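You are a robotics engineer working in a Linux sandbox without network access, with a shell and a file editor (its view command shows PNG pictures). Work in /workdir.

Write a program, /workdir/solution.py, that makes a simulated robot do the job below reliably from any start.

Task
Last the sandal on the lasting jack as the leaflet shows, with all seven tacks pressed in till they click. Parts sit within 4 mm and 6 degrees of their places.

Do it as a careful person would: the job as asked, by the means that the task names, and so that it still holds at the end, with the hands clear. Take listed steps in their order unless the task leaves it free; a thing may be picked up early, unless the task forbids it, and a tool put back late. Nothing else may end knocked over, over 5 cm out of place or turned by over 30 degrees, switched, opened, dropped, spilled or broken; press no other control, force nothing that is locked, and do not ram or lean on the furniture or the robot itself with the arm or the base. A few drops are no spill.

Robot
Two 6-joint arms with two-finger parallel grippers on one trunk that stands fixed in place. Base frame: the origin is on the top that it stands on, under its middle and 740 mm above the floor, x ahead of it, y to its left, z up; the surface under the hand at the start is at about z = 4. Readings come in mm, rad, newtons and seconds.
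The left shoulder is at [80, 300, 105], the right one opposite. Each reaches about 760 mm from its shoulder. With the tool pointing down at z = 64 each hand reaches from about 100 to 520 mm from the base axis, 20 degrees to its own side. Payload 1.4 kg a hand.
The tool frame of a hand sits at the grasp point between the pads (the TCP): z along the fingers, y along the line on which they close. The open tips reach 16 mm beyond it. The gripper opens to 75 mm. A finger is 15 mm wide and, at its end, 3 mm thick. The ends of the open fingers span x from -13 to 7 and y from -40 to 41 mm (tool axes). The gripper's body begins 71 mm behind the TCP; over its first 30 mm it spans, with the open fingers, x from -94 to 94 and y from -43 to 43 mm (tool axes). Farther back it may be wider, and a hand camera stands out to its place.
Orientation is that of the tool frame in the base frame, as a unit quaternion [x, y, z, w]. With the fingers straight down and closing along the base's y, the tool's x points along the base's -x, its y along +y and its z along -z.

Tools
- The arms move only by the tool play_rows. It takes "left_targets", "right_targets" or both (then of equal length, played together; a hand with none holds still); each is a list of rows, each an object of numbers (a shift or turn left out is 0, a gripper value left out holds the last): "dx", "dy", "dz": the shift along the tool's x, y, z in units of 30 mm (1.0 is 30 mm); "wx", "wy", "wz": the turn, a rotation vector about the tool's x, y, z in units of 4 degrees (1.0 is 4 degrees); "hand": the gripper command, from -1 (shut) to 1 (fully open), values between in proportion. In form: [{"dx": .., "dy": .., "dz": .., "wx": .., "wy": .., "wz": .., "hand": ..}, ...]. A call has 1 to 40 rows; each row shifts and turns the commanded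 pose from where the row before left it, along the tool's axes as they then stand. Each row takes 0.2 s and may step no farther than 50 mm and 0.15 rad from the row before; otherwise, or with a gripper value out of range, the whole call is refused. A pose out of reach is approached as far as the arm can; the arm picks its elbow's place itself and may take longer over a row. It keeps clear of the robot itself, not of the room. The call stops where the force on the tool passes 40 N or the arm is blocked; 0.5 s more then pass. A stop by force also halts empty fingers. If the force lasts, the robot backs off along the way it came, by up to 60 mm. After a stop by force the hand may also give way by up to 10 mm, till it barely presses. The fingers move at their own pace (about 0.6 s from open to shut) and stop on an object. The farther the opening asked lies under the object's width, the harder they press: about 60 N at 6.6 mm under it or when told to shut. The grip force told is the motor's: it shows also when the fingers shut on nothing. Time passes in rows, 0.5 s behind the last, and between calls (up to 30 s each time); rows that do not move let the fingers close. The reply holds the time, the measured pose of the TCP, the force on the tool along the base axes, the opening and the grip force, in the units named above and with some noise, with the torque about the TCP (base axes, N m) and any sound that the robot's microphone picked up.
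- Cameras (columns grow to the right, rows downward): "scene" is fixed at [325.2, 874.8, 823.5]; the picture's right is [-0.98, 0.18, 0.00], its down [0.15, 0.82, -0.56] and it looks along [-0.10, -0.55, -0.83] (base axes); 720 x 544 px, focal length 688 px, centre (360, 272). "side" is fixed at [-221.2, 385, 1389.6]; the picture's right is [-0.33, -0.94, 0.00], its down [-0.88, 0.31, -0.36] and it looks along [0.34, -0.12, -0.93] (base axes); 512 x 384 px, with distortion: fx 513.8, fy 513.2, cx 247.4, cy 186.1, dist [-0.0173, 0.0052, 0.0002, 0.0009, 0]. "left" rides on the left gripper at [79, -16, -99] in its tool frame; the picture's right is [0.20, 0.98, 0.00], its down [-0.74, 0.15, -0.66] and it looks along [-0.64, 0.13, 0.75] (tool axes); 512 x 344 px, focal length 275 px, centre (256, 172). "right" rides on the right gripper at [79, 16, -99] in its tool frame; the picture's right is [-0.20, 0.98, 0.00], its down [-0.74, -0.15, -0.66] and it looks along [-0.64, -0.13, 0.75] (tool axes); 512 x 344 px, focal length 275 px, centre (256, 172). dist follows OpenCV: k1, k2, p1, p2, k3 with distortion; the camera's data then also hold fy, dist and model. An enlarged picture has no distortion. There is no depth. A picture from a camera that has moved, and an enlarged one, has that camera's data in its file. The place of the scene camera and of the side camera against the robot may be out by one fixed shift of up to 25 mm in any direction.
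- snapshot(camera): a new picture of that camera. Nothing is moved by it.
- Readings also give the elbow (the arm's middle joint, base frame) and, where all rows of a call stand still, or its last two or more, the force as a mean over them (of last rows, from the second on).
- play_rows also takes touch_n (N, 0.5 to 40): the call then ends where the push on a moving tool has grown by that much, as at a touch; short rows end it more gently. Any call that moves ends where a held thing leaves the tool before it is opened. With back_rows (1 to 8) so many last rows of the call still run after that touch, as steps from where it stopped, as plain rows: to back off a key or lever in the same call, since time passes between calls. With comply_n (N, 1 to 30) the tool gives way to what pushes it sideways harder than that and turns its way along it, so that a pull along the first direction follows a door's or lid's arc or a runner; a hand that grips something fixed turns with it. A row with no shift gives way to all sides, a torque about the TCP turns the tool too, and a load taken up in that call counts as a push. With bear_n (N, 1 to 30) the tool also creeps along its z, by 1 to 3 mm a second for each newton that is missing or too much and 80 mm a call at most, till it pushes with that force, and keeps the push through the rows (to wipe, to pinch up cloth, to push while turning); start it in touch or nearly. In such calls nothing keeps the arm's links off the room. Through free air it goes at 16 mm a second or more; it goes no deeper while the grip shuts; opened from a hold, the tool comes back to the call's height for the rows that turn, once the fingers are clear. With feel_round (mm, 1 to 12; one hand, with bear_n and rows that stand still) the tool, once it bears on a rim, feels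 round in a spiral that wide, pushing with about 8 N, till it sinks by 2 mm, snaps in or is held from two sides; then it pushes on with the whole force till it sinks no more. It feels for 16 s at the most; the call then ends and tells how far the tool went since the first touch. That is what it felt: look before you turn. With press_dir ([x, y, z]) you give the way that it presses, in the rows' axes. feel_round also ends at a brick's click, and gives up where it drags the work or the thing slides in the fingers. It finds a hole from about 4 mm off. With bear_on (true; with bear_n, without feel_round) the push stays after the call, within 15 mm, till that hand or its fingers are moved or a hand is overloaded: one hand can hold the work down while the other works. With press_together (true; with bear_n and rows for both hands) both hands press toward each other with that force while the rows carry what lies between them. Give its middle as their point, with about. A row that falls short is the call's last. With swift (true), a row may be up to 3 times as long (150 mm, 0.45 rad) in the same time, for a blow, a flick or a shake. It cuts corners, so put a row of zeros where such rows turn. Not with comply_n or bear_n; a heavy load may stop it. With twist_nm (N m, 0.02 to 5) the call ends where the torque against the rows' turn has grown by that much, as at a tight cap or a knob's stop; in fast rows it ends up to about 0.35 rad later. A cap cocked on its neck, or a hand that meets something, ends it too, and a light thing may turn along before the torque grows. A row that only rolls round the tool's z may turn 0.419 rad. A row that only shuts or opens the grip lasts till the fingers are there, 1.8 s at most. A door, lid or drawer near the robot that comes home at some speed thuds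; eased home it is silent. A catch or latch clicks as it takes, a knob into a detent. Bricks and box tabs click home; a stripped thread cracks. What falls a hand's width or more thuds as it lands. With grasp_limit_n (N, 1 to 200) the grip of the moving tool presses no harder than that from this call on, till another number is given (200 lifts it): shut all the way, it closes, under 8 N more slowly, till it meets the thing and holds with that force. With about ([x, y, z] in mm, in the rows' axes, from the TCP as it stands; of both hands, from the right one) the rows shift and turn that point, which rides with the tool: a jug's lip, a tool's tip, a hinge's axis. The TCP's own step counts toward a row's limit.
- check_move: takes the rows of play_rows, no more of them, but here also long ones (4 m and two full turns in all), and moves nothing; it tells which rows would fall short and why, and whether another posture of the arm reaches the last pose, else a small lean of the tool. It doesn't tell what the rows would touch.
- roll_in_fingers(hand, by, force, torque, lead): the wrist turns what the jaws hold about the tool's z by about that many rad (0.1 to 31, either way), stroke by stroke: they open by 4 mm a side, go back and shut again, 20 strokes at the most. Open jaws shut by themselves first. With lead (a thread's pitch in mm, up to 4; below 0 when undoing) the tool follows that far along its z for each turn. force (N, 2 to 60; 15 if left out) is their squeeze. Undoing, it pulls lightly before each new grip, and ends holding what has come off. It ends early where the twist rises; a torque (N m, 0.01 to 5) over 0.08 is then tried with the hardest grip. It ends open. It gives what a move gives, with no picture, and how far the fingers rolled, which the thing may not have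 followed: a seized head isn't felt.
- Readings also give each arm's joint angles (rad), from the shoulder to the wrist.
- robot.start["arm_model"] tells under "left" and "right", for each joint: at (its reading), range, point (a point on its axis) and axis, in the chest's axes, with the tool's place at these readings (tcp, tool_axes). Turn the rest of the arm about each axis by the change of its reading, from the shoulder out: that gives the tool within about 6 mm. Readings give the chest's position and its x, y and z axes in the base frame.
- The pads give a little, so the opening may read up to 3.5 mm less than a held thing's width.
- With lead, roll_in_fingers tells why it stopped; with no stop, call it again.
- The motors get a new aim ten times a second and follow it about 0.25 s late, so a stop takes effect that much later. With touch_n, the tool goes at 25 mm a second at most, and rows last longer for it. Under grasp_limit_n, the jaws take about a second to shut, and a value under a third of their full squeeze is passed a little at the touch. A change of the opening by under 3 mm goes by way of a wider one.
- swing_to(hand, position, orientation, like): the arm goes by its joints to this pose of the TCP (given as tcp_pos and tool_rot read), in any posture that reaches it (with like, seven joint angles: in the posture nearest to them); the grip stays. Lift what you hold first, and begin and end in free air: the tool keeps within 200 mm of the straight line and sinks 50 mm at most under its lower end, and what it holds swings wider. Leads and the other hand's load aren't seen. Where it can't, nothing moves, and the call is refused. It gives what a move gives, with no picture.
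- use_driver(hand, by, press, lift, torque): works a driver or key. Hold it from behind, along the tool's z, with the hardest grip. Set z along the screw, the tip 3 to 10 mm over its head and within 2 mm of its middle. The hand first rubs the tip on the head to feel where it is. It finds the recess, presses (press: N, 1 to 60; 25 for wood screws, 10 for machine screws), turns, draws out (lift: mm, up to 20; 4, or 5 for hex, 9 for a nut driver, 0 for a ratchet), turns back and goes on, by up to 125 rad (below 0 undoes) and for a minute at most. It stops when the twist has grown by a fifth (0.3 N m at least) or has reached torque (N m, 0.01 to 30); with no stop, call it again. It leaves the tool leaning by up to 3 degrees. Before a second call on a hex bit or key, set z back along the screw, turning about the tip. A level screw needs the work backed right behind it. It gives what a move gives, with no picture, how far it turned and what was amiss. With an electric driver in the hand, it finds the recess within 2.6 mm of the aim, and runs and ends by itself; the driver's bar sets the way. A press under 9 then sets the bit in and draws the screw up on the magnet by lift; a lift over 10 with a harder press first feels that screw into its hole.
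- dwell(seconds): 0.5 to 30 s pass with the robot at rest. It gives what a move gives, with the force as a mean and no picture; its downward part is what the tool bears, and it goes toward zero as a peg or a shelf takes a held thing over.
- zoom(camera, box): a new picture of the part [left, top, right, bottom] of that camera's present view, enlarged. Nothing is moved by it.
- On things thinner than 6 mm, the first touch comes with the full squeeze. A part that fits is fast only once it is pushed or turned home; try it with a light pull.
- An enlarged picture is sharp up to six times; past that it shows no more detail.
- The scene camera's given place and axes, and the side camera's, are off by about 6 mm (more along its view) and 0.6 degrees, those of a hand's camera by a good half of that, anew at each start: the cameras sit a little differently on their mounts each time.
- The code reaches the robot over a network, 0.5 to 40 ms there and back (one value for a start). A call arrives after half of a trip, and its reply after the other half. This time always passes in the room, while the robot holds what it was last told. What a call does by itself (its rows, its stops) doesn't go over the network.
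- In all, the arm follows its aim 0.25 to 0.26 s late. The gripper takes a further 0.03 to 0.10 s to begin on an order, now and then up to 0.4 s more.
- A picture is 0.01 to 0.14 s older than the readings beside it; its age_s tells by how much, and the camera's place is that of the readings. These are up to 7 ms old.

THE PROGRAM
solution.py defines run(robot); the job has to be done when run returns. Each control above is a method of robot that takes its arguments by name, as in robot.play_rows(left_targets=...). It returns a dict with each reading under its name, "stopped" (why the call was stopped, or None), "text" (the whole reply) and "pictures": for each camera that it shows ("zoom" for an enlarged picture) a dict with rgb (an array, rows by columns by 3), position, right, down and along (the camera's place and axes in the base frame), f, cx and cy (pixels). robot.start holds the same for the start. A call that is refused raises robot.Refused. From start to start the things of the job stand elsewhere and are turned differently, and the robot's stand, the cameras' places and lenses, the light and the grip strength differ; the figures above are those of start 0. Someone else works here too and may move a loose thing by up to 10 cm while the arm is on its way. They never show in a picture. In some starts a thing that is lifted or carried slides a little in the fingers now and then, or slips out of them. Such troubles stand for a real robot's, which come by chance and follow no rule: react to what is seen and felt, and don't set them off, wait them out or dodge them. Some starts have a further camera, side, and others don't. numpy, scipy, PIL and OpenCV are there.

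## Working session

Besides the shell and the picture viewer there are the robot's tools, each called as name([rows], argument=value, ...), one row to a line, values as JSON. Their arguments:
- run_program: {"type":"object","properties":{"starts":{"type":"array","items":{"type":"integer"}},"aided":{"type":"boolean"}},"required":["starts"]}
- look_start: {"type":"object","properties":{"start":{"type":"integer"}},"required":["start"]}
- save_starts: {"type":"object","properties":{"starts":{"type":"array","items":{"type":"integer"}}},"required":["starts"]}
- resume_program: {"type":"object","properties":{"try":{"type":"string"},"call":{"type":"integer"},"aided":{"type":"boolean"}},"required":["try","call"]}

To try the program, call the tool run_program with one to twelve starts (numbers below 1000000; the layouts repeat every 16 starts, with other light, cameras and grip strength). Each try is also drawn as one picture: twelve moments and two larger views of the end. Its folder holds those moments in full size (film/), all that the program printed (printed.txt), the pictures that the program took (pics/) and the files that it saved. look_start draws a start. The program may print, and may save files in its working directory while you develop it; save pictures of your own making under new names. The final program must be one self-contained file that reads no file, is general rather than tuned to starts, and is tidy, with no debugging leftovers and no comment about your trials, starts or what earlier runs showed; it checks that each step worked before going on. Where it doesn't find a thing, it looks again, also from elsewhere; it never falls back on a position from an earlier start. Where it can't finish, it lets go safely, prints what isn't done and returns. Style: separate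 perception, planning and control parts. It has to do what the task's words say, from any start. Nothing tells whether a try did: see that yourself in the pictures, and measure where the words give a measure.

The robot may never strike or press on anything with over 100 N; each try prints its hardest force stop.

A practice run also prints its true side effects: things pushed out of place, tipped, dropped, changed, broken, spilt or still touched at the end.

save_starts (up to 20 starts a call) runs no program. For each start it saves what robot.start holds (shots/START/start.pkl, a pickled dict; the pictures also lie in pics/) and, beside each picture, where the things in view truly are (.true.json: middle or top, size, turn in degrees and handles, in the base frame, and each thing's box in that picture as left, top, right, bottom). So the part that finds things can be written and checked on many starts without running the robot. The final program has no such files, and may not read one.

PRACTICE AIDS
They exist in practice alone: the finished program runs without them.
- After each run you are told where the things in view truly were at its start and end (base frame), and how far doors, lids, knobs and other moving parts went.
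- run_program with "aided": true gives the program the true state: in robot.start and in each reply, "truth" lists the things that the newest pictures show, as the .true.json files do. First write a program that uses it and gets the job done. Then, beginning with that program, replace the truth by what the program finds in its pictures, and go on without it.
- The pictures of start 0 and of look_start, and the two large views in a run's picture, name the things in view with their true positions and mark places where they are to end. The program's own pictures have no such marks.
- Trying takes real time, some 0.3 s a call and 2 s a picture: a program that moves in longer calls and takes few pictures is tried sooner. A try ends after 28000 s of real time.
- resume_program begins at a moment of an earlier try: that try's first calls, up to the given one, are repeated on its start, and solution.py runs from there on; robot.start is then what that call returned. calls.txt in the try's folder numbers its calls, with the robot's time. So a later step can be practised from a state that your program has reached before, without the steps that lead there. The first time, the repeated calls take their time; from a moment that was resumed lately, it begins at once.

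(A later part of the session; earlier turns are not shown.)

```bash
cd /workdir; cat src/d2_transfer.py
```

```text
# ======================================================================
# Planning: which hand takes a thing how, and where it changes its hold
# ======================================================================

class Thing:
    def __init__(self, part, T):
        self.part, self.pose, self.placed = part, T, False

    @property
    def middle(self):
        return self.part.middle(self.pose)

    @property
    def lowest(self):
        return apply(self.pose, self.part.corners)[:, 2].min()

    @property
    def cloud(self):
        return apply(self.pose, self.part.cloud)

    @property
    def light(self):
        """Whether a finger may brush it."""
        return not self.placed and self.part is not LAST


class Scene:
    """What is known of the bench."""

    def __init__(self, arms):
        self.arms, self.jack, self.things = arms, None, []
        self.trunk = robot_shape(arms)
        self.robot = [(self.trunk.surface(9), 5.0)]

    def thing(self, part):
        return next((t for t in self.things if t.part is part), None)

    def assembly(self, without=()):
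        """The last with all that is on it, as one shape in the last's frame."""
        last = self.thing(LAST)
        return joined([t.part.mesh.moved(inv(last.pose) @ t.pose) for t in self.things if t.placed and t not in without])

    def base_for(self, thing):
        """The shape that a thing is put on, and its pose."""
        return (JACK, self.jack) if thing.part is LAST else (self.assembly([thing]), self.thing(LAST).pose)

    def move_assembly(self, T):
        change = T @ inv(self.thing(LAST).pose)
        for thing in self.things:
            if thing.placed:
                thing.pose = change @ thing.pose

    def missing(self, part):
        return (sum(map(len, HOLES.values())) if part is TACK else 1) - sum(t.part is part for t in self.things)

    def find(self, part, views, count, everywhere=False, rejected=()):
        """Fits for parts that are not yet known. Grey parts are told from grey furniture only when asked."""
        ignored = [(LEAFLET, self.jack)] + [(NEXT_TABLES, self.jack)] * (part is not LAST)
        if part in GREY_PARTS and not everywhere:
            ignored += [(JACK, self.jack), (self.trunk, pose())]
        return find_parts(part, views, self.jack, [(t.part, t.pose) for t in self.lying()], count, ignored, rejected)

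    def blockers(self, thing):
        """The posed shapes that may hide some of a thing."""
        near = [t for t in self.lying([thing]) if np.linalg.norm(t.middle - thing.middle) < t.part.radius + thing.part.radius + 20]
        return [(BENCH, self.jack)] + [(t.part.mesh, t.pose) for t in near]

    def footprints(self):
        furniture = [apply(self.jack, points) for points, _ in furniture_clouds()[:3]]
        return np.concatenate(furniture + [self.robot[0][0]] + [t.cloud for t in self.lying()])

    def lying(self, without=()):
        held = [arm.held for arm in self.arms]
        return [t for t in self.things if t not in without and t not in held]

    def hard_clouds(self, without=()):
        things = [(t.cloud, 0.4 if t.placed else 2.0) for t in self.lying(without) if not t.light]
        return self.robot + [(apply(self.jack, points), slack) for points, slack in furniture_clouds()] + things

    def soft_clouds(self, without=()):
        return [(t.cloud, 1.0) for t in self.lying(without) if t.light]

    def around(self, arm, without=()):
        """All that this arm must keep clear of on its way."""
        other = arm.partner
        clouds = arm_clouds(other, other.q, other.opening)
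        if other.held and other.held not in without:
            clouds.append((other.held.cloud, 1.0))
        if self.jack is None:
            unknown = box([0, 1], [-700, 700], [0, 500]).moved(pose([490, 0, 0], rot(Y * 30 * DEG)))
            return Obstacles(clouds + self.robot + [(unknown.surface(25), 10.0)], floor=100.0)
        return Obstacles(clouds + self.hard_clouds(without) + self.soft_clouds(without))


@functools.lru_cache(None)
def part_obstacles(part):
    return Obstacles([(part.cloud, 0.0)], floor=-1e4)


@functools.lru_cache(None)
def usable_grasps(part):
    """The grasps in which the closing fingers meet only what they are to hold, centred on it and with its true width."""
    grasps = []
    for grasp in part.grasps:
        x, y, z = apply(inv(grasp.pose), part.cloud).T
        rear, front, inner = (np.interp(-z, -FINGER_SECTIONS[:, 0], FINGER_SECTIONS[:, k]) for k in (1, 2, 3))
        between = (z < FINGERTIP) & (x > rear) & (x < front) & (np.abs(y) < grasp.width / 2 + 14)
        if between.any():
            low, high = (y + inner)[between].min(), (y - inner)[between].max()
            if high - low < min(grasp.width * 1.3 + 4, OPEN - 10):
                extra = min(abs(high - low - grasp.width) * 0.1, 0.6)
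                grasps.append(grasp._replace(pose=grasp.pose @ pose(Y * (low + high) / 2), width=high - low, cost=grasp.cost + extra))
    return grasps


def rough_costs(arm, poses, grasps, floor=0.0):
    """For each pose of a part and each grasp: a cost from the joints' ranges and the floor alone, or infinity."""
    tools = poses[..., None, :, :] @ np.array([g.pose for g in grasps])
    tips = tip_height(tools, np.array([g.width + 8 for g in grasps])) + [2.5 * g.touching for g in grasps]
    body = (tools[..., 2, :3] @ arm.balls[:, :3].T + tools[..., 2, 3:] - arm.balls[:, 3]).min(-1) - 3
    costs, free = np.full(tips.shape, np.inf), np.minimum(tips, body) > floor
    margin = arm.margin(arm.kin.inverse(tools[free]))
    costs[free] = np.where(margin > LEAST_MARGIN, 4 * np.maximum(0.3 - margin, 0), np.inf)
    return costs


Work = collections.namedtuple("Work", "arm grasp way direction opening cost")
Work.__doc__ = """How a hand works at a site.

The held part goes along the way (poses, from free air to where it rests); the empty hand comes in
along the direction, or leaves against it, with this opening.
"""
BACKINGS = np.array([0, 4, 9, 16, 28, 45.0])


class Site:
    """Where a part lies or is to go: the ways there, of which the least number of poses must be passed."""

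    def __init__(self, part, ways, hard, soft=None, least=None, spares=(24, 12), grasps=None):
        self.part, self.ways, self.hard, self.soft, self.spares = part, ways, hard, soft, spares
        self.least = least or len(ways[0])
        self.grasps = usable_grasps(part) if grasps is None else grasps
        self.known, self.rough = {}, {}

    def rough_costs(self, arm, grasps):
        ends = np.array([[way[0], way[self.least - 1]] for way in self.ways])
        return rough_costs(arm, ends, grasps, self.hard.floor).max(1)

    def bounds(self, arm):
        """For each of the grasps, the least that it can cost."""
        if arm not in self.rough:
            self.rough[arm] = self.rough_costs(arm, self.grasps)
        return self.rough[arm].min(0)

    def best(self, arm, k):
        if (arm, k) not in self.known:
            self.bounds(arm)
            self.known[arm, k] = self.work(arm, self.grasps[k], self.rough[arm][:, k])
        return self.known[arm, k]

    def all(self, arms):
        works = [self.best(arm, k) for arm in arms for k in np.flatnonzero(np.isfinite(self.bounds(arm)))]
        return sorted(filter(None, works), key=lambda work: work.cost + work.grasp.cost)

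    def work(self, arm, grasp, rough=None):
        """The cheapest way to work here with one grasp, or None."""
        rough = self.rough_costs(arm, [grasp])[:, 0] if rough is None else rough
        best = None
        for k in np.argsort(rough, kind="stable"):
            if rough[k] >= (best.cost - 0.3 if best else np.inf):
                break
            found = self.along(arm, grasp, self.ways[k], rough[k])
            best = found if found and (not best or found.cost < best.cost) else best
        return best

    def along(self, arm, grasp, way, cost):
        tools = shifted(way @ grasp.pose, -2.5 * grasp.touching * way[:, :3, :3] @ grasp.approach)
        q = arm.kin.inverse(tools)
        count = np.cumprod(arm.margin(q) > LEAST_MARGIN).sum()
        if count < self.least:
            return None
        count = np.cumprod(posture_room(arm, q[:count], grasp.width, self.hard) > 0).sum()
        for n in range(count, self.least - 1, -1):
            found = self.way_in(arm, grasp, way[n - 1], tools[n - 1])
            if found:
                short = 0.02 * np.linalg.norm(way[n - 1, :3, 3] - way[-1, :3, 3])
                return Work(arm, grasp, way[:n], found[1], found[2], cost + short + found[0])
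        return None

    def way_in(self, arm, grasp, T, tool):
        """The cost, direction and opening with which the empty hand best gets to the tool pose."""
        directions, best = [T[:3, :3] @ grasp.approach], None
        directions += [d for d in (tool[:3, 2], -Z) if np.dot(d, directions[0]) < 0.99 and np.dot(d, tool[:3, 2]) > 0.3]
        for (k, direction), spare in itertools.product(enumerate(directions), self.spares):
            opening = min(OPEN, grasp.width + spare)
            cost = 0.1 * k + 0.5 * (spare < self.spares[0])
            if best and best[0] <= cost:
                continue
            tools = shifted(tool, -BACKINGS[:, None] * direction)
            q = arm.kin.inverse(tools)
            if arm.margin(q).min() < LEAST_MARGIN:
                continue
            own = part_obstacles(self.part).hand_room(inv(T) @ tools, opening, arm.balls).min()
            room = posture_room(arm, q, opening, self.hard) if own > 0.8 else [-1]
            if min(room) < 0 or room[-1] < 5:
                continue
            cost += 0.3 * max(3.5 - own, 0) + 0.15 * max(3 - min(room), 0)
            if self.soft:
                brush = min(self.soft.hand_room(tools, opening, arm.balls).min(), self.soft.finger_room(tool, grasp.width))
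                cost += 0.3 * max(2.5 - brush, 0) + 4 * (brush < -0.5) + max(-brush, 0) * 0.5
            if not best or cost < best[0]:
                best = cost, direction, opening
        return best


def lifted(T, heights):
    return shifted(T, np.outer(heights, Z))


def pick_site(scene, thing, grasps=None):
    part, lowest = thing.part, thing.lowest
    floor = lowest if part.radius < 60 or lowest < 6 else 0.0
    hard, soft = ([(points[points[:, 2] > floor + 2.5], slack) for points, slack in clouds]
                  for clouds in (scene.hard_clouds([thing]), scene.soft_clouds([thing])))
    hard, soft = Obstacles(hard, floor - 0.01), Obstacles(soft, -1e4)
    ways = [lifted(thing.pose, (45, 25, 10, 0))]
    if not thing.placed and not (part is LAST and thing.pose[2, 2] > 0.98) and scrapes(part, lifted(thing.pose, np.arange(10, 55, 5)), hard):
        aside = [shifted(thing.pose, [70 * d + 40 * Z, 50 * d + 10 * Z, 20 * d + 6 * Z, 0 * Z]) for d in compass(12)]
        ways = [w for w in aside if not scrapes(part, [blend(a, b, s) for a, b in zip(w[:2], w[1:]) for s in (0, 0.3, 0.6, 1)], hard)] or ways
    return Site(part, [way @ turn for way in ways for turn in part.turns], hard, soft, grasps=grasps)


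def scrapes(part, poses, obstacles, room=-1.5):
    return obstacles.ball_room(carried(np.array(poses), part.cloud[::4]), 0.0).min() < room


def goal_site(scene, thing, place, grasps=None):
    """The ways onto the jack or the last for a thing whose place is given in the last's frame."""
    part = thing.part
    last = scene.jack @ LAST_ON_JACK if part is LAST else scene.thing(LAST).pose
    hard, least = Obstacles(scene.hard_clouds([thing])), None
    if part in (VAMP, BAND):
        stops, ways, least = np.array([250, 236, 222, 211, 204, 196]), [], 4
        hard = Obstacles([(points, slack + 1.4) for points, slack in scene.hard_clouds([thing])])
        for lift in (3, 6, 8):
            way = np.array([pose([x, 0, TAB_TOP + lift + np.interp(x, [210, 236], [0, 2.5])]) for x in stops])
            clear = part_obstacles(LAST).ball_room(carried(way, part.cloud[::3]), 0.0).min(1)
            ways.append(way[:max(np.cumprod(clear > 1.7).sum(), least)])
    elif part is HEEL:
        ways = [shifted(place, [(-32, 0, 9), (-18, 0, 5), (-6, 0, 3), (0, 0, 0)])]
    else:
        ways = [lifted(place, {LAST: (58, 41, 20, 0), INSOLE_PART: (36, 13, 5.2), SHANK_PART: (28, 10, 0), TACK: (34, 16.5, 0)}[part])]
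    spares = (22, 10) if part in (LAST, INSOLE_PART, HEEL) else (12, 7)
    return Site(part, [last @ way @ turn for way in ways for turn in part.turns], hard, None, least, spares, grasps)


def slide_sites(scene, thing, place):
    """Where a strap or the heel piece hangs on the last, and its way from there to its place."""
    part, last = thing.part, scene.thing(LAST).pose
    grasps = None if part is HEEL else tab_grasps(VAMP_RIMS if part is VAMP else BAND_RIMS, SHEET, touching=True)
    along = (inv(last) @ thing.pose)[0, 3] - place[0, 3]
    way = last @ shifted(place, np.outer([1, 0.5, 0], X * along))
    hard = Obstacles(scene.hard_clouds([thing]))
    return [Site(part, [poses], hard, None, least, (14, 8), grasps) for poses, least in ((thing.pose[None], 1), (way, 2))]


def plan_direct(arms, source, goal):
    """The cheapest grasp that works at both sites: (cost, the work at the source, the work at the goal), or None."""
    own = np.array([g.cost for g in source.grasps])
    bounds = np.array([source.bounds(arm) + goal.bounds(arm) + own + arm.parked * 0.2 for arm in arms])
    best = None
    for a, k in zip(*np.unravel_index(np.argsort(bounds, None), bounds.shape)):
        if bounds[a, k] >= (best[0] - 0.4 if best else np.inf):
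            break
        take = source.best(arms[a], k)
        put = take and goal.best(arms[a], k)
        if put and (not best or take.cost + put.cost + own[k] < best[0]):
            best = take.cost + put.cost + own[k], take, put
    return best


def free_spots(scene, thing, count=7):
    """Places on the bench with room for the thing and for fingers around it, and a cost for each."""
    mounted = apply(scene.jack @ LAST_ON_JACK, LAST.sketch)
    points = np.concatenate([p for p, _ in scene.hard_clouds([thing]) + scene.soft_clouds([thing])] + [mounted])
    tree = cKDTree(points[points[:, 2] < 150][::2, :2], balanced_tree=False)
    grid = apply(scene.jack, [(x, y, 0) for x in range(-280, 340, 12) for y in range(-230, 250, 12)]) * [1, 1, 0]
    room = tree.query(grid[:, :2])[0]
    spare = np.minimum(room, thing.part.radius + 55) - 0.8 * thing.part.radius
    edge = -np.abs(apply(inv(scene.jack), grid)[:, 0] - 20).clip(min=250) + 250
    score, spots = spare + edge - np.linalg.norm(grid - [260, 0, 0], axis=1) * 0.04 - 200 * (grid[:, 0] < 110), []
    while len(spots) < count and score.max() > -10:
        k = score.argmax()
        if spare[k] > 8:
            spots.append((grid[k], max(50 - spare[k], 0) * 0.03))
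        score[np.linalg.norm(grid - grid[k], axis=1) < 70] = -np.inf
    return spots


def costs_of(works, poses):
    """For each pose of the part and each work's arm and grasp: a rough cost, with what the work itself costs."""
    costs = np.zeros((len(poses), len(works)))
    for arm in {work.arm for work in works}:
        own = [k for k, work in enumerate(works) if work.arm is arm]
        costs[:, own] = rough_costs(arm, poses, [works[k].grasp for k in own], -0.01)
    return costs + [work.cost + work.grasp.cost for work in works]


def plan_relay(scene, thing, holds, finals):
    """Where to lay the thing down for a new hold: (cost, the first hold, the work of laying it down), or None.

    With no final holds given, any free place will do.
    """
    part, spots = thing.part, free_spots(scene, thing)
    rests = part.rests[:1] if part in (LAST, TACK) else part.rests[:3]
    choices = [(pose(spot, rot(Z * yaw * DEG)) @ rest, cost) for spot, cost in spots for rest in rests for yaw in range(0, 360, 20)]
    if not choices:
        return None
    poses, extra = np.array([c[0] for c in choices]), np.array([c[1] for c in choices])
    first, second = costs_of(holds, poses), costs_of(finals, poses) if finals else np.zeros((len(poses), 1))
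    total = first.min(1) + second.min(1) + extra
    hard, soft = Obstacles(scene.hard_clouds([thing]), -0.01), Obstacles(scene.soft_clouds([thing]), -1e4)
    best = None

    def cheapest(site, works, costs):
        for k in np.argsort(costs)[:4]:
            found = np.isfinite(costs[k]) and site.work(works[k].arm, works[k].grasp)
            if found:
                return works[k].cost + works[k].grasp.cost + found.cost, works[k], found
        return None

    for n in np.argsort(total)[:70]:
        if total[n] >= (best[0] - 0.8 if best else np.inf):
            break
        if part.radius > 60 and any(scrapes(part, lifted(poses[n], [4]), near, 3.5) for near in (hard, soft)):
            continue
        site = Site(part, [lifted(poses[n], (45, 25, 10, 0))], hard, soft)
        again = cheapest(site, finals, second[n]) if finals else (0,)
        down = again and cheapest(site, holds, first[n])
        if down and (not best or down[0] + again[0] + extra[n] < best[0]):
            best = down[0] + again[0] + extra[n], down[1], down[2]
    return best


def handover_site(scene, part, T, giver, q, grasp, fixed):
    clouds = arm_clouds(giver, q, grasp.width + 12)
    return Site(part, [T[None]], Obstacles(fixed + clouds), spares=(22, 12))


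def plan_handover(scene, thing, holds, finals):
    """Where to hold the thing up for the other hand: (cost, the first hold, the thing's pose), or None."""
    part, rng = thing.part, np.random.default_rng(scene.arms[0].stand)
    turns = Rotation.random(1500, random_state=rng).as_matrix()
    middles = rng.uniform([250, -70, 210], [400, 70, 330], (len(turns), 3))
    poses = np.array([pose(middle - R @ part.centre, R) for middle, R in zip(middles, turns)])
    first, second = costs_of(holds, poses), costs_of(finals, poses)
    pairs = []
    for a, b in itertools.product(range(len(holds)), range(len(finals))):
        costs = first[:, a] + second[:, b]
        if holds[a].arm is not finals[b].arm and np.isfinite(costs.min()):
            pairs.append((costs.min(), a, b, costs))

    @functools.lru_cache(None)
    def giving(a):
        return Obstacles(hand_clouds(holds[a].arm, holds[a].grasp.pose, holds[a].grasp.width + 12), -1e4)

    fixed = scene.hard_clouds([thing])
    around = Obstacles(fixed + scene.soft_clouds([thing]))
    for _, a, b, costs in sorted(pairs, key=lambda pair: pair[0])[:600]:
        hold, final = holds[a], finals[b]
        if giving(a).hand_room(final.grasp.pose[None], final.grasp.width + 12, final.arm.balls)[0] < 2:
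            continue
        for n in np.argsort(costs)[:3]:
            tool = poses[n] @ hold.grasp.pose
            q = hold.arm.kin.inverse(np.array([tool, shifted(tool, -40 * tool[:3, 2])]))
            if not np.isfinite(costs[n]) or hold.arm.margin(q).min() < LEAST_MARGIN:
                continue
            if posture_room(hold.arm, q, hold.grasp.width, around, apply(inv(hold.grasp.pose), part.sketch)).min() < 15:
                continue
            if handover_site(scene, part, poses[n], hold.arm, q[0], hold.grasp, fixed).work(final.arm, final.grasp):
                return costs[n], hold, poses[n]
    return None


def thinned(works, count=36):
    """The cheapest works, and an even choice of the others."""
    return works if len(works) <= count else works[:8] + works[8::math.ceil((len(works) - 8) / (count - 8))]


def plan_change_of_hold(scene, thing, holds, goal):
    """How to get from one of the holds to one that works at the goal: (cost, hold, work of laying down or pose to hold up)."""
    holds, finals = thinned(holds), thinned(goal.all(scene.arms))
    if not holds or not finals:
        return None
    relay = plan_relay(scene, thing, holds, finals)
    if relay and relay[0] < 7 or thing.part in (TACK, SHANK_PART):
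        return relay
    handover = plan_handover(scene, thing, holds, finals)
    return handover if handover and (not relay or handover[0] + 3 < relay[0]) else relay


def plan_pick(scene, thing, goal):
    """How best to take up a thing that is to go to the goal, be it with a change of hold on the way."""
    source = pick_site(scene, thing)
    direct = plan_direct(scene.arms, source, goal)
    if direct and direct[0] < 5:
        return direct[1]
    holds = source.all(scene.arms)
    change = plan_change_of_hold(scene, thing, holds, goal)
    if direct and (not change or direct[0] < change[0] + 3):
        return direct[1]
    return change[1] if change else next(iter(holds), None)


def sightlines(arm, middle, outward, distance, rng):
    """The postures in which the camera looks past the fingers at a place, from these directions and distances."""
    def frames(z, y):
        x = unit(np.cross(y, z))
        return np.stack([x, np.cross(z, x), z], -1)

    aim = unit(np.c_[rng.uniform([-0.3, -0.36], [0.3, -0.28], (len(outward), 2)), np.ones(len(outward))])
    cameras = shifted(np.eye(4), middle + outward * distance[:, None])
    cameras[:, :3, :3] = frames(-outward, rng.normal(size=outward.shape)) @ np.swapaxes(frames(aim, Y), 1, 2)
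    return arm.kin.inverse(cameras @ inv(arm.calibration.mount()))


def plan_view(scene, arms, middle, radius, earlier=()):
    """An arm and a posture from which its camera sees a place well, and from another side than in earlier views."""
    rng, count, choices = np.random.default_rng(sum(arm.stand for arm in arms)), 1500, []
    sight = Obstacles([(points[np.linalg.norm(points - middle, axis=1) > radius + 6], 0) for points, _ in scene.hard_clouds()], -1e4)
    for arm in arms:
        outward = unit(rng.normal(size=(count, 3)) * [0.55, 0.55, 0] + Z)
        distance = 170 + 1.4 * radius + rng.uniform(0, 150, count)
        q = sightlines(arm, middle, outward, distance, rng)
        cost = joint_span(q, arm.q) / 500 + distance / 200 + 3 * (1 - outward[:, 2]) + arm.parked * 0.7
        for view in earlier:
            cost += 4 * np.maximum(0.6 - np.linalg.norm(outward - unit(view.pose[:3, 3] - middle), axis=1), 0)
        good = np.flatnonzero(arm.margin(q) > 0.12)
        good = good[np.argsort(cost[good])[:120]]
        rays = middle + outward[good, None] * np.arange(10, 170, 7)[:, None]
        cost[good] += 3 * (sight.ball_room(rays, 0.0).min(1) < min(radius / 2 + 4, 15))
        choices += [(cost[k], arm, q[k]) for k in good]
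    around = Obstacles(scene.hard_clouds() + scene.soft_clouds())
    for _, arm, q in sorted(choices, key=lambda choice: choice[0]):
        if posture_room(arm, q[None], OPEN, around)[0] > 14:
            return arm, q
    return None


def watch_posts(scene, arm, middle, postures, load):
    """Postures, each with a cost, from which an arm can watch a place while the other one works in these postures."""
    rng, count, worker = np.random.default_rng(arm.stand), 6000, arm.partner
    outward = unit(np.c_[rng.normal(size=(count, 2)), 0.1 + np.abs(rng.normal(size=count))])
    distance = rng.uniform(230, 430, count)
    q = sightlines(arm, middle, outward, distance, rng)
    cost = joint_span(q, arm.q) / 900 + distance / 400
    good = np.flatnonzero(arm.margin(q) > 0.12)
    rays = middle + outward[good, None] * distance[good, None, None] * np.linspace(0.1, 1, 16)[:, None]
    apart = np.linalg.norm(rays[:, :, None] - link_balls(worker, postures[0])[0], axis=3) - LINK_RADII
    good = good[apart.min((1, 2), initial=AMPLE) > 15]
    busy = [(points, slack + 20) for posture in postures for points, slack in arm_clouds(worker, posture, worker.opening)]
    busy += [(carried(worker.kin.forward(postures), load).reshape(-1, 3), 25.0)]
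    obstacles, chosen = Obstacles(scene.hard_clouds() + scene.soft_clouds() + busy), []
    for k in good[np.argsort(cost[good])]:
        if len(chosen) < 20 and (outward[chosen] @ outward[k] < 0.965).all() and posture_room(arm, q[k][None], OPEN, obstacles)[0] > 14:
            chosen.append(k)
    return [(q[k], cost[k]) for k in chosen]


def insight(view, shapes, focus, blockers):
    """How much a view tells of where two posed shapes lie against each other near the focus (3 by 3, 1 / mm^2)."""
    scatter = 0.2 ** 2 * np.eye(2)
    for mesh, T in shapes:
        outline = Outline(mesh, T, view, shapes + blockers, 1.5)
        away = cKDTree(focus).query(apply(T, outline.points))[0]
        weights = 1.5 * outline.depth / view.f / (1 + (away / 25) ** 2) * 250 / np.maximum(outline.depth, 150)
        scatter += np.linalg.inv((outline.normals.T * weights) @ outline.normals + 1e-3 * np.eye(2))
    sight = unit(focus.mean(0) - view.pose[:3, 3])
    across = view.pose[:3, :2] - np.outer(sight, sight @ view.pose[:3, :2])
    return across @ np.linalg.inv(scatter) @ across.T


def plan_watch(scene, arm, base, focus, tools, along):
    """One or two postures from which an arm measures what the other one holds against a posed shape.

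    The holder goes through these tool poses, and is watched from the last posture at the second of them.
    Errors along one direction matter less.
    """
    worker, mesh = arm.partner, arm.partner.held.part.mesh
    postures = worker.kin.inverse(tools)
    posts = watch_posts(scene, arm, focus.mean(0), postures, apply(worker.in_hand, worker.held.part.sketch))
    posts += [(arm.q, -0.5)] * (not arm.parked)

    def told(view, k):
        hand = worker.hand._replace(tool=tools[k])
        view.hand, view.beside = (hand, None) if view.hand.name == worker.name else (view.hand, hand)
        return insight(view, [base, (mesh, tools[k] @ worker.in_hand)], focus, [(LEAFLET, scene.jack)])

    def error(information):
        return math.sqrt(np.trace((np.eye(3) - 0.75 * np.outer(along, along)) @ np.linalg.inv(information)))

    own = [told(worker.viewpoint(postures[k]), k) for k in (0, 1)]
    seen = [[told(arm.viewpoint(q), k) for k in (0, 1)] for q, _ in posts]

    def cost(order):
        first, then = own[0] + sum(seen[k][0] for k in order), own[1] + seen[order[-1]][1]
        return error(first + then + np.eye(3) / 16) + 0.3 * error(then + np.eye(3)) + sum(0.03 * (1 + posts[k][1]) for k in order)

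    orders = [order for count in (1, 2) for order in itertools.permutations(range(len(posts)), count)]
    best = min(orders, key=cost, default=())
    say("  watch", len(posts), round(cost(best), 2), [(base[1][:3, :3].T @ unit(arm.viewpoint(posts[k][0]).pose[:3, 3] - focus.mean(0))).round(1).tolist() for k in best], "own", round(error(own[1] + np.eye(3)), 2))  #D
    return [posts[k][0] for k in best]
```

```bash
cd /workdir; cat src/f_look.py src/b2_grasps.py; cat exp/m4.py; cat devwrap.py
```

```text
# ======================================================================
# Control: moving the arms about, and looking for things
# ======================================================================

SURVEY = {"left": [(0.22, -0.25, 1.81, 1.37, 1.15, 0.24), (0.47, -0.21, 1.64, 1.14, 0.95, 1.48), (0.49, 0.06, 1.76, 0.82, 1.03, 1.55),
                   (0.69, 0.43, 1.12, 1.17, 0.94, 1.37), (0.82, 0.06, 1.45, 1.41, 1.42, 1.76), (0.91, 0.01, 1.64, 1.12, 2.12, -1.0),
                   (0.89, -0.52, 2.07, 1.07, 2.08, -1.6), (1.01, 0.09, 1.66, 1.33, 2.24, -1.75)],
          "right": [(0.55, 0.39, 1.16, 1.36, 1.0, 0.4), (0.56, -0.44, 1.81, 1.34, 1.18, 0.81), (0.27, -0.41, 2.15, 0.96, 0.96, 1.76),
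                    (0.18, 0.01, 1.53, 1.36, 0.84, 1.66), (0.79, 0.53, 1.02, 1.45, 0.97, 1.18), (1.02, -0.07, 1.84, 1.42, 2.29, -0.94),
                    (0.97, 0.3, 1.35, 0.98, 2.23, -1.72), (1.03, -0.41, 1.74, 1.31, 2.1, -1.69)]}


class Lookout:
    """Moves the arms through free air and keeps the scene up to date."""

    def __init__(self, robot):
        self.robot = robot
        self.arms = [Arm(robot, "left"), Arm(robot, "right")]
        self.arms[0].partner, self.arms[1].partner = self.arms[::-1]
        self.scene = Scene(self.arms)
        self.views = []     # the pictures of the bench taken since anything on it was last moved

    def go(self, arm, q, opening=None):
        other = arm.partner
        if not other.parked and not other.held and q is not Arm.PARK:
            self.park(other)
        if arm.margin(q) < 0:
            raise Trouble(f"the {arm.name} arm cannot reach that far")
        load = apply(arm.in_hand, arm.held.part.sketch) if arm.held else None
        route = plan_route(arm, q, max(arm.opening, opening or 0), self.scene.around(arm), load)
        if route is None:
            raise Trouble(f"the {arm.name} arm finds no free route")
        arm.travel(route, opening)

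    def reach(self, arm, tool, opening=None):
        self.go(arm, arm.kin.inverse(tool), opening)

    def park(self, arm):
        self.go(arm, Arm.PARK)
        arm.parked = True

    def survey(self):
        """Calibrates the arms on the bench, finds the jack, and levels the base frame by it."""
        for arm in self.arms:
            arm.travel([arm.q - [0, 0.27, 0, 0, 0, 0]])
        for turn in (0, 0.25, -0.25):
            for arm in self.arms:
                for q in SURVEY[arm.name]:
                    self.go(arm, np.array(q) + [turn, 0, 0, 0, 0, 0])
                    self.views.append(arm.look())
                arm.learn_camera([view for view in self.views if view.calibration is arm.calibration])
            support = calibrate(self.views)
            jack = find_jack(self.views)
            say("calibration", support, "jack", jack.merit, jack.pose[:3, 3])  #D
            if np.median(support) > 40 and jack.merit > 0.5:
                break
        else:
            raise Trouble("the lasting jack is not to be seen")
        self.scene.jack = pose(jack.pose[:3, 3] * [1, 1, 0], rot(Z * math.atan2(jack.pose[1, 0], jack.pose[0, 0])))
        for arm in self.arms:
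            arm.level(self.scene.jack @ inv(jack.pose))
        for view in self.views:
            view.update()

    def peek(self, middle, radius, earlier=(), zoom=False):
        """A picture of a place from a free hand, from another side than the earlier ones."""
        plan = plan_view(self.scene, [arm for arm in self.arms if not arm.held], middle, radius, earlier)
        if plan is None:
            return []
        self.go(*plan, OPEN)
        self.views.append(plan[0].look(middle[None] if zoom else None, 1.5 * radius + 12))
        return self.views[-1:]

    def cover(self, hunting=False, visited=None, most=8):
        """Takes pictures of the parts of the bench that the present ones show least."""
        visited = [] if visited is None else visited
        for _ in range(most):
            place, lack = blind_spot(self.views, self.scene.jack, self.scene.footprints(), visited, hunting)
            say("  blind spot", place.round(), round(lack, 2))  #D
            if lack < 0.3 and not hunting:
                break
            self.peek(place, 70, best_views(self.views, place, 30, 2))
            visited.append(place)

    def examine(self, part, middle, expected=(), without=()):
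        """The best fit of a part near a place, from close pictures of two sides."""
        views = self.peek(middle, part.radius, zoom=True)
        views += self.peek(middle, part.radius, views, zoom=True)
        blockers = [(BENCH, self.scene.jack)] + [(t.part.mesh, t.pose) for t in self.scene.lying(without) if t.part is not TACK]
        fit = Search(part, middle, views, [(LEAFLET, self.scene.jack)], blockers).best(expected)
        say("  examined", part.name, middle.round(), part.middle(fit.pose).round(), round(fit.support, 2), round(fit.merit, 2))  #D
        return fit

    def take_stock(self, part, count, rejected, everywhere=False):
        """Adds to the scene what the present pictures show of a kind of part; doubtful ones get a closer look."""
        for fit in self.scene.find(part, self.views, count, everywhere, rejected):
            middle = part.middle(fit.pose)
            if 0.42 < fit.merit < SURE:
                fit = self.examine(part, middle, [fit.pose])
            twin = any(t.part is part and np.linalg.norm(t.middle - part.middle(fit.pose)) < 9 for t in self.scene.lying())
            if fit.merit > 0.68 and not twin:
                self.scene.things.append(Thing(part, fit.pose))
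            else:
                rejected.append(middle)

    def find_missing(self, needed, rounds=6):
        """Looks for all that is not in the scene, till at least the needed kind of part is at hand."""
        rejected, visited = collections.defaultdict(list), []
        self.cover(most=12)
        for attempt in range(rounds):
            for part in (LAST, INSOLE_PART, HEEL, BAND, VAMP, SHANK_PART, TACK):
                if self.scene.missing(part) > 0:
                    self.take_stock(part, self.scene.missing(part), rejected[part], attempt % 3 == 2)
            at_hand = any(t.part is needed and not t.placed for t in self.scene.things)
            if at_hand and (attempt >= 2 or not any(self.scene.missing(part) > 0 for part in PARTS)):
                return
            self.cover(True, visited, 2)
        raise Trouble(f"no {needed.name} is to be seen")


# ======================================================================
# How each part can be held, how it can lie, and the way to its place
# ======================================================================

Grasp = collections.namedtuple("Grasp", "pose width approach touching cost")
TILTS = (-45, -30, -15, 0, 15, 30, 45)


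def grasps_across(centre, closing, approach, width, reach, tilts=TILTS, cost=0.0, touching=False):
    """Grasps about one line of closing: the fingertips pass the centre by the reach, along the approach.

    Touching grasps are those whose fingertips come down on what the part lies on.
    """
    closing = unit(closing)
    approach = unit(approach - closing * np.dot(approach, closing))
    grasps = []
    for tilt, side in itertools.product(tilts, (1, -1)):
        R = frame_zy(centre, rot(closing * tilt * DEG) @ approach, side * closing)[:3, :3]
        middle = R @ [0.5, 0, min(10, FINGERTIP - reach / 2)]
        ahead = ((FINGER_CORNERS[:16] * [1, 0, 1] @ R.T - middle) @ approach).max()
        origin = np.array(centre) - middle + approach * (reach - ahead)
        grasps.append(Grasp(pose(origin, R), width, approach, touching, cost + 0.4 * (tilt / 45) ** 2))
    return grasps


def last_grasps():
    grasps = []
    for x, cost in ((74, 0), (62, 0.2), (86, 0.4), (48, 0.8)):
        grasps += grasps_across((x, 0, 0), Y, -Z, 51.6, 26, (-60,) + TILTS + (60,), cost)
    for (x, depth, cost), side in itertools.product(((136, 42, 2), (146, 38, 2.5), (160, 33, 3.5)), (-1, 1)):
        grasps += grasps_across((x, 0, -depth / 2), Z, side * Y, depth, 5, cost=cost)
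    return grasps


def insole_grasps():
    grasps = grasps_across((86, 0, 0), Y, -Z, 52.2, INSOLE, cost=2.0, touching=True)
    for x, cost in ((86, 0), (74, 0.4), (56, 1.0)):
        grasps += grasps_across((x, 0, 0), Y, -Z, 52.2, 6, cost=cost)
    return grasps


def shank_grasps():
    return [g for x, cost in ((0, 0), (-12, 0.3), (12, 0.3), (-24, 1), (24, 1))
            for g in grasps_across((x, 0, 0), Y, -Z, 16, SHANK, (-40, -25, 0, 25, 40), cost, touching=True)]


def tab_grasps(rims, reach, touching=False):
    """Grasps from above, across one tab from rim to rim."""
    width, middle = rims[1, 0, 0] - rims[0, 0, 0], rims[0, 0, 1] + 8
    return [g for side in (-1, 1) for g in grasps_across((0, side * middle, 0), X, -Z, width, reach, touching=touching)]


def strap_grasps(rims):
    width, grasps = rims[1, 0, 0] - rims[0, 0, 0], tab_grasps(rims, 6)
    for k in range(len(rims[0]) - 1):
        ends = rims[:, k:k + 2].mean(1)
        inward = unit(np.cross(rims[:, k + 1].mean(0) - rims[:, k].mean(0), ends[1] - ends[0]))
        inward *= np.sign(np.dot(inward, rims.mean((0, 1)) - ends[0]))
        tab = k in (0, len(rims[0]) - 2)
        if tab or k in (2, 4, 6, 8, 10):
            for near, far in (ends, ends[::-1]):
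                grasps += grasps_across(near + inward * SHEET / 2, inward, far - near, SHEET, 11,
                                        (-55, -30, 0, 30, 55), 0.0 if tab or k == 6 else 0.4)
        if k in (2, 6, 10):
            grasps += grasps_across(ends.mean(0), X, inward, width, 8, (-30, 0, 30), 0.5)
    return grasps


def heel_grasps():
    sides = (((0, 0, 0), -Z, 15, 0), ((-9, 0, 0), -Z, 15, 0.2), ((-2, 0, -28.7), Z, 15, 0), ((0, 0, -12), X, 10, 0.5))
    return [g for centre, approach, reach, cost in sides for g in grasps_across(centre, Y, approach, 58, reach, cost=cost)]


def tack_grasps():
    from_side = grasps_across((0, 0, 7), Y, -X, 12, 5, (-50, -45, -38, -20, 0, 20, 38, 45, 50))
    return from_side + grasps_across((0, 0, 0), Y, Z, 12, 9.5, (-45, 0, 45), 0.5)


class Part:
    """A kind of part. Its rests are the poses in which it lies still with its middle over the origin."""

    def __init__(self, name, mesh, grasps, downs, turns=1):
        self.name, self.mesh, self.grasps = name, mesh, grasps
        self.turns = [pose(rotation=rot(Z * 2 * math.pi * k / turns)) for k in range(turns)]
        self.centre = (mesh.points.min(0) + mesh.points.max(0)) / 2
        self.radius = np.linalg.norm(mesh.points - self.centre, axis=1).max()
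        self.hull = ConvexHull(mesh.points)
        self.corners = mesh.points[self.hull.vertices]
        self.rests = [self.resting(down) for down in downs]

    def resting(self, down):
        faces = self.hull.equations[:, :3]
        down = faces[np.argmax(faces @ unit(down))]
        T = inv(frame_zy(self.centre, -down, Y if abs(down[1]) < 0.7 else Z))
        return shifted(T, -Z * apply(T, self.corners)[:, 2].min())

    def middle(self, T):
        return apply(T, self.centre)

    def cloud(self):
        return self.mesh.surface(np.clip(self.radius / 30, 1.6, 3.0))

    def tinted(self):
        """Some points of the surface that have the part's colour."""
        points = self.cloud[self.cloud[:, 2] > 0.5] if self.name == "tack" else self.cloud
        return points[np.random.default_rng(0).permutation(len(points))[:90]]

    def sketch(self):
        """Few points that stand for the part while it is carried."""
        return self.mesh.surface(np.clip(self.radius / 5, 5, 16))


LAST = Part("last", last_shape(), last_grasps(), [(0.384, 0, -0.923), (-0.085, 0.969, -0.231), (-0.085, -0.969, -0.231), Z])
INSOLE_PART = Part("insole", insole_shape(), insole_grasps(), [-Z])
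SHANK_PART = Part("shank", shank_shape(), shank_grasps(), [-Z], turns=2)
VAMP = Part("vamp strap", strap_shape(VAMP_RIMS, 27), strap_grasps(VAMP_RIMS), [(0.417, 0, -0.909), X, -X, Z])
BAND = Part("toe band", strap_shape(BAND_RIMS, 24), strap_grasps(BAND_RIMS), [(0.234, 0, -0.972), X, -X, Z])
HEEL = Part("heel piece", heel_shape(), heel_grasps(), [-Z, Z])
TACK = Part("tack", tack_shape(), tack_grasps(), [-X, Z], turns=16)
JACK_PART = Part("jack", JACK, [], [-Z])
PARTS, SLIDING = [LAST, INSOLE_PART, SHANK_PART, VAMP, BAND, HEEL, TACK], (VAMP, BAND, HEEL)

PLACES = {LAST: pose(), INSOLE_PART: pose([0, 0, INSOLE]), SHANK_PART: pose([86, 0, INSOLE + SHANK]),
          VAMP: pose([140, 0, TAB_TOP]), BAND: pose([185, 0, TAB_TOP]), HEEL: pose([34, 0, TAB_TOP])}
def main(job):
    if not job.scene.things:
        job.survey(); job.find_missing(LAST); report(job); checkpoint(job,'found')
    T=job.scene.thing
    if not T(LAST).placed: job.mount_last(); checkpoint(job,'last on')
    for p in (INSOLE_PART,SHANK_PART):
        if not T(p).placed: job.mount_sheet(p); checkpoint(job,p.name+' on')
    n=0
    for p in SLIDING:
        if not T(p).placed: job.mount_strap(p); checkpoint(job,p.name+' on')
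        for h in HOLES[p.name]:
            n+=1
            if sum(t.placed for t in job.scene.things if t.part is TACK)<n: job.drive_tack(h); checkpoint(job,'tack on')
            if n==STOP: return
STOP=2

# ---------------- development wrapper ----------------
import pickle, time, os, sys, json, traceback
np.set_printoptions(suppress=True, precision=2, linewidth=200)
_LOG = open('log.txt', 'w'); _T0 = time.time(); _STATE = dict(calls=0, sim=0.0, views=[], n=0)
def say(*a):
    print('%4d %4.0fs cpu%3.0f|' % (_STATE['calls'], _STATE['sim'], time.process_time()), *a, file=_LOG, flush=True)
class _Proxy:
    def __init__(s, robot): s.r = robot; s.start = robot.start; s.Refused = robot.Refused
    def __getattr__(s, name):
        def call(**kw):
            _STATE['calls'] += 1
            r = getattr(s.r, name)(**kw); _STATE['sim'] = r.get('time', _STATE['sim']); _STATE['reply'] = r
            if r.get('truth'): _STATE['truth'] = r['truth']
            odd = [l for l in r['text'].split('\n') if not l.startswith(('time', 'left', 'right', 'chest'))] if name == 'play_rows' else []
            if odd: say('TEXT', odd)
            return r
        return call
def keep_view(arm, v):
    v.call = _STATE['calls']; v.truth = _STATE.get('truth')
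    rec = dict(call=v.call, arm=arm.name, f=v.f, centre=v.centre, told=v.told, heading=v.heading, opening=v.hand.opening, stand=v.stand, bstand=v.beside and v.beside.stand, beside=v.beside and (v.beside.name, v.beside.tool, v.beside.opening, (arm.partner.held.part.name, arm.partner.in_hand) if arm.partner.held else None), truth=v.truth,
               load=(arm.held.part.name, arm.in_hand) if arm.held else None, png=cv2.imencode('.jpg', v.rgb, [1, 97, cv2.IMWRITE_JPEG_SAMPLING_FACTOR, 0x111111])[1].tobytes())
    with open('views.pkl', 'ab') as f: pickle.dump(rec, f)
def keep_servo(d):
    with open('servo.pkl', 'ab') as f: pickle.dump(dict(d, call=_STATE['calls']), f)
def draw(tag, v, items):
    im = (255 * (v.rgb / 255.) ** 0.8).astype(np.uint8); cols = [(255, 0, 255), (0, 255, 255), (255, 255, 0), (255, 128, 0)]
    for k, (m, T) in enumerate(items):
        for p in np.round(Outline(m, T, v, spacing=4).pixels).astype(int): im[p[1], p[0]] = cols[k % 4]
    os.makedirs('o', exist_ok=True); _STATE['n'] += 1
    cv2.imwrite('o/%04d_%s.jpg' % (v.call, tag.replace(' ', '_')), im[..., ::-1], [1, 92])
def dpose(A, B):
    D = inv(A) @ B
    return '%s %s' % (np.round(D[:3, 3], 1), np.round(rotvec(D) / DEG, 1))
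def checkpoint(job, tag):
    S = dict(tag=tag, calls=_STATE['calls'], jack=job.scene.jack, model=job.robot.start['arm_model'], chest=job.robot.start['chest position'],
             things=[(t.part.name, {k: v for k, v in vars(t).items() if k != 'part'}) for t in job.scene.things],
             job={k: v for k, v in vars(job).items() if k not in ('robot', 'arms', 'scene', 'views')}, arms=[])
    for a in job.arms:
        d = {k: v for k, v in vars(a).items() if k not in ('robot', 'kin', 'calibration', 'held', 'lens', 'partner')}
        d['grasp'] = a.grasp and tuple(a.grasp)
        d.update(hue=a.calibration.bench_hue, klevel=a.kin.level, values=a.calibration.values, told_mount=a.calibration.told_mount, held=job.scene.things.index(a.held) if a.held else None,
                 lens={k: v for k, v in a.lens.items() if k != 'rgb'})
        S['arms'].append(d)
    os.makedirs('ck', exist_ok=True); pickle.dump(S, open('ck/%04d.pkl' % _STATE['calls'], 'wb')); say('CHECKPOINT', tag)
def restore(robot, S):
    robot.start = dict(robot.start, arm_model=S['model'], pictures={a['name']: dict(a['lens'], rgb=np.zeros((344, 512, 3), np.uint8)) for a in S['arms']})
    robot.start['chest position'] = S['chest']
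    for a in S['arms']:
        robot.start.update({a['name'] + '_tcp_pos': a['reading'][:3, 3], a['name'] + '_tool_rot': Rotation.from_matrix(a['reading'][:3, :3]).as_quat(), a['name'] + '_opening': a['opening'], a['name'] + '_ft_force': a['force']})
    job = Job(robot); job.scene.jack = S['jack']; vars(job).update(S['job'])
    for name, d in S['things']:
        t = Thing(next(p for p in PARTS if p.name == name), d['pose']); vars(t).update(d); job.scene.things.append(t)
    for a, d in zip(job.arms, S['arms']):
        d = dict(d); a.calibration.bench_hue = d.pop('hue', None); a.kin.level = d.pop('klevel', np.eye(4)); a.calibration.values = d.pop('values'); a.calibration.told_mount = d.pop('told_mount'); h = d.pop('held'); d.pop('lens')
        d['grasp'] = d.get('grasp') and Grasp(*d['grasp'])
        vars(a).update(d); a.held = None if h is None else job.scene.things[h]
    _STATE['calls'] = S['calls']
    return job
def run(robot):
    robot = _Proxy(robot); _STATE['truth'] = _STATE['truth0'] = robot.start.get('truth')
    job = restore(robot, pickle.load(open(RESUME, 'rb'))) if RESUME else Job(robot)
    try:
        main(job)
    except BaseException:
        say(traceback.format_exc()); print(traceback.format_exc()[-600:])
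    checkpoint(job, 'end'); say('real', time.time() - _T0)

def report(job):
    for t in job.scene.things: say('   THING', t.part.name, t.middle.round(), 'tilt', round(math.degrees(math.acos(np.clip(t.pose[2, 2], -1, 1)))), 'placed' * t.placed)
```

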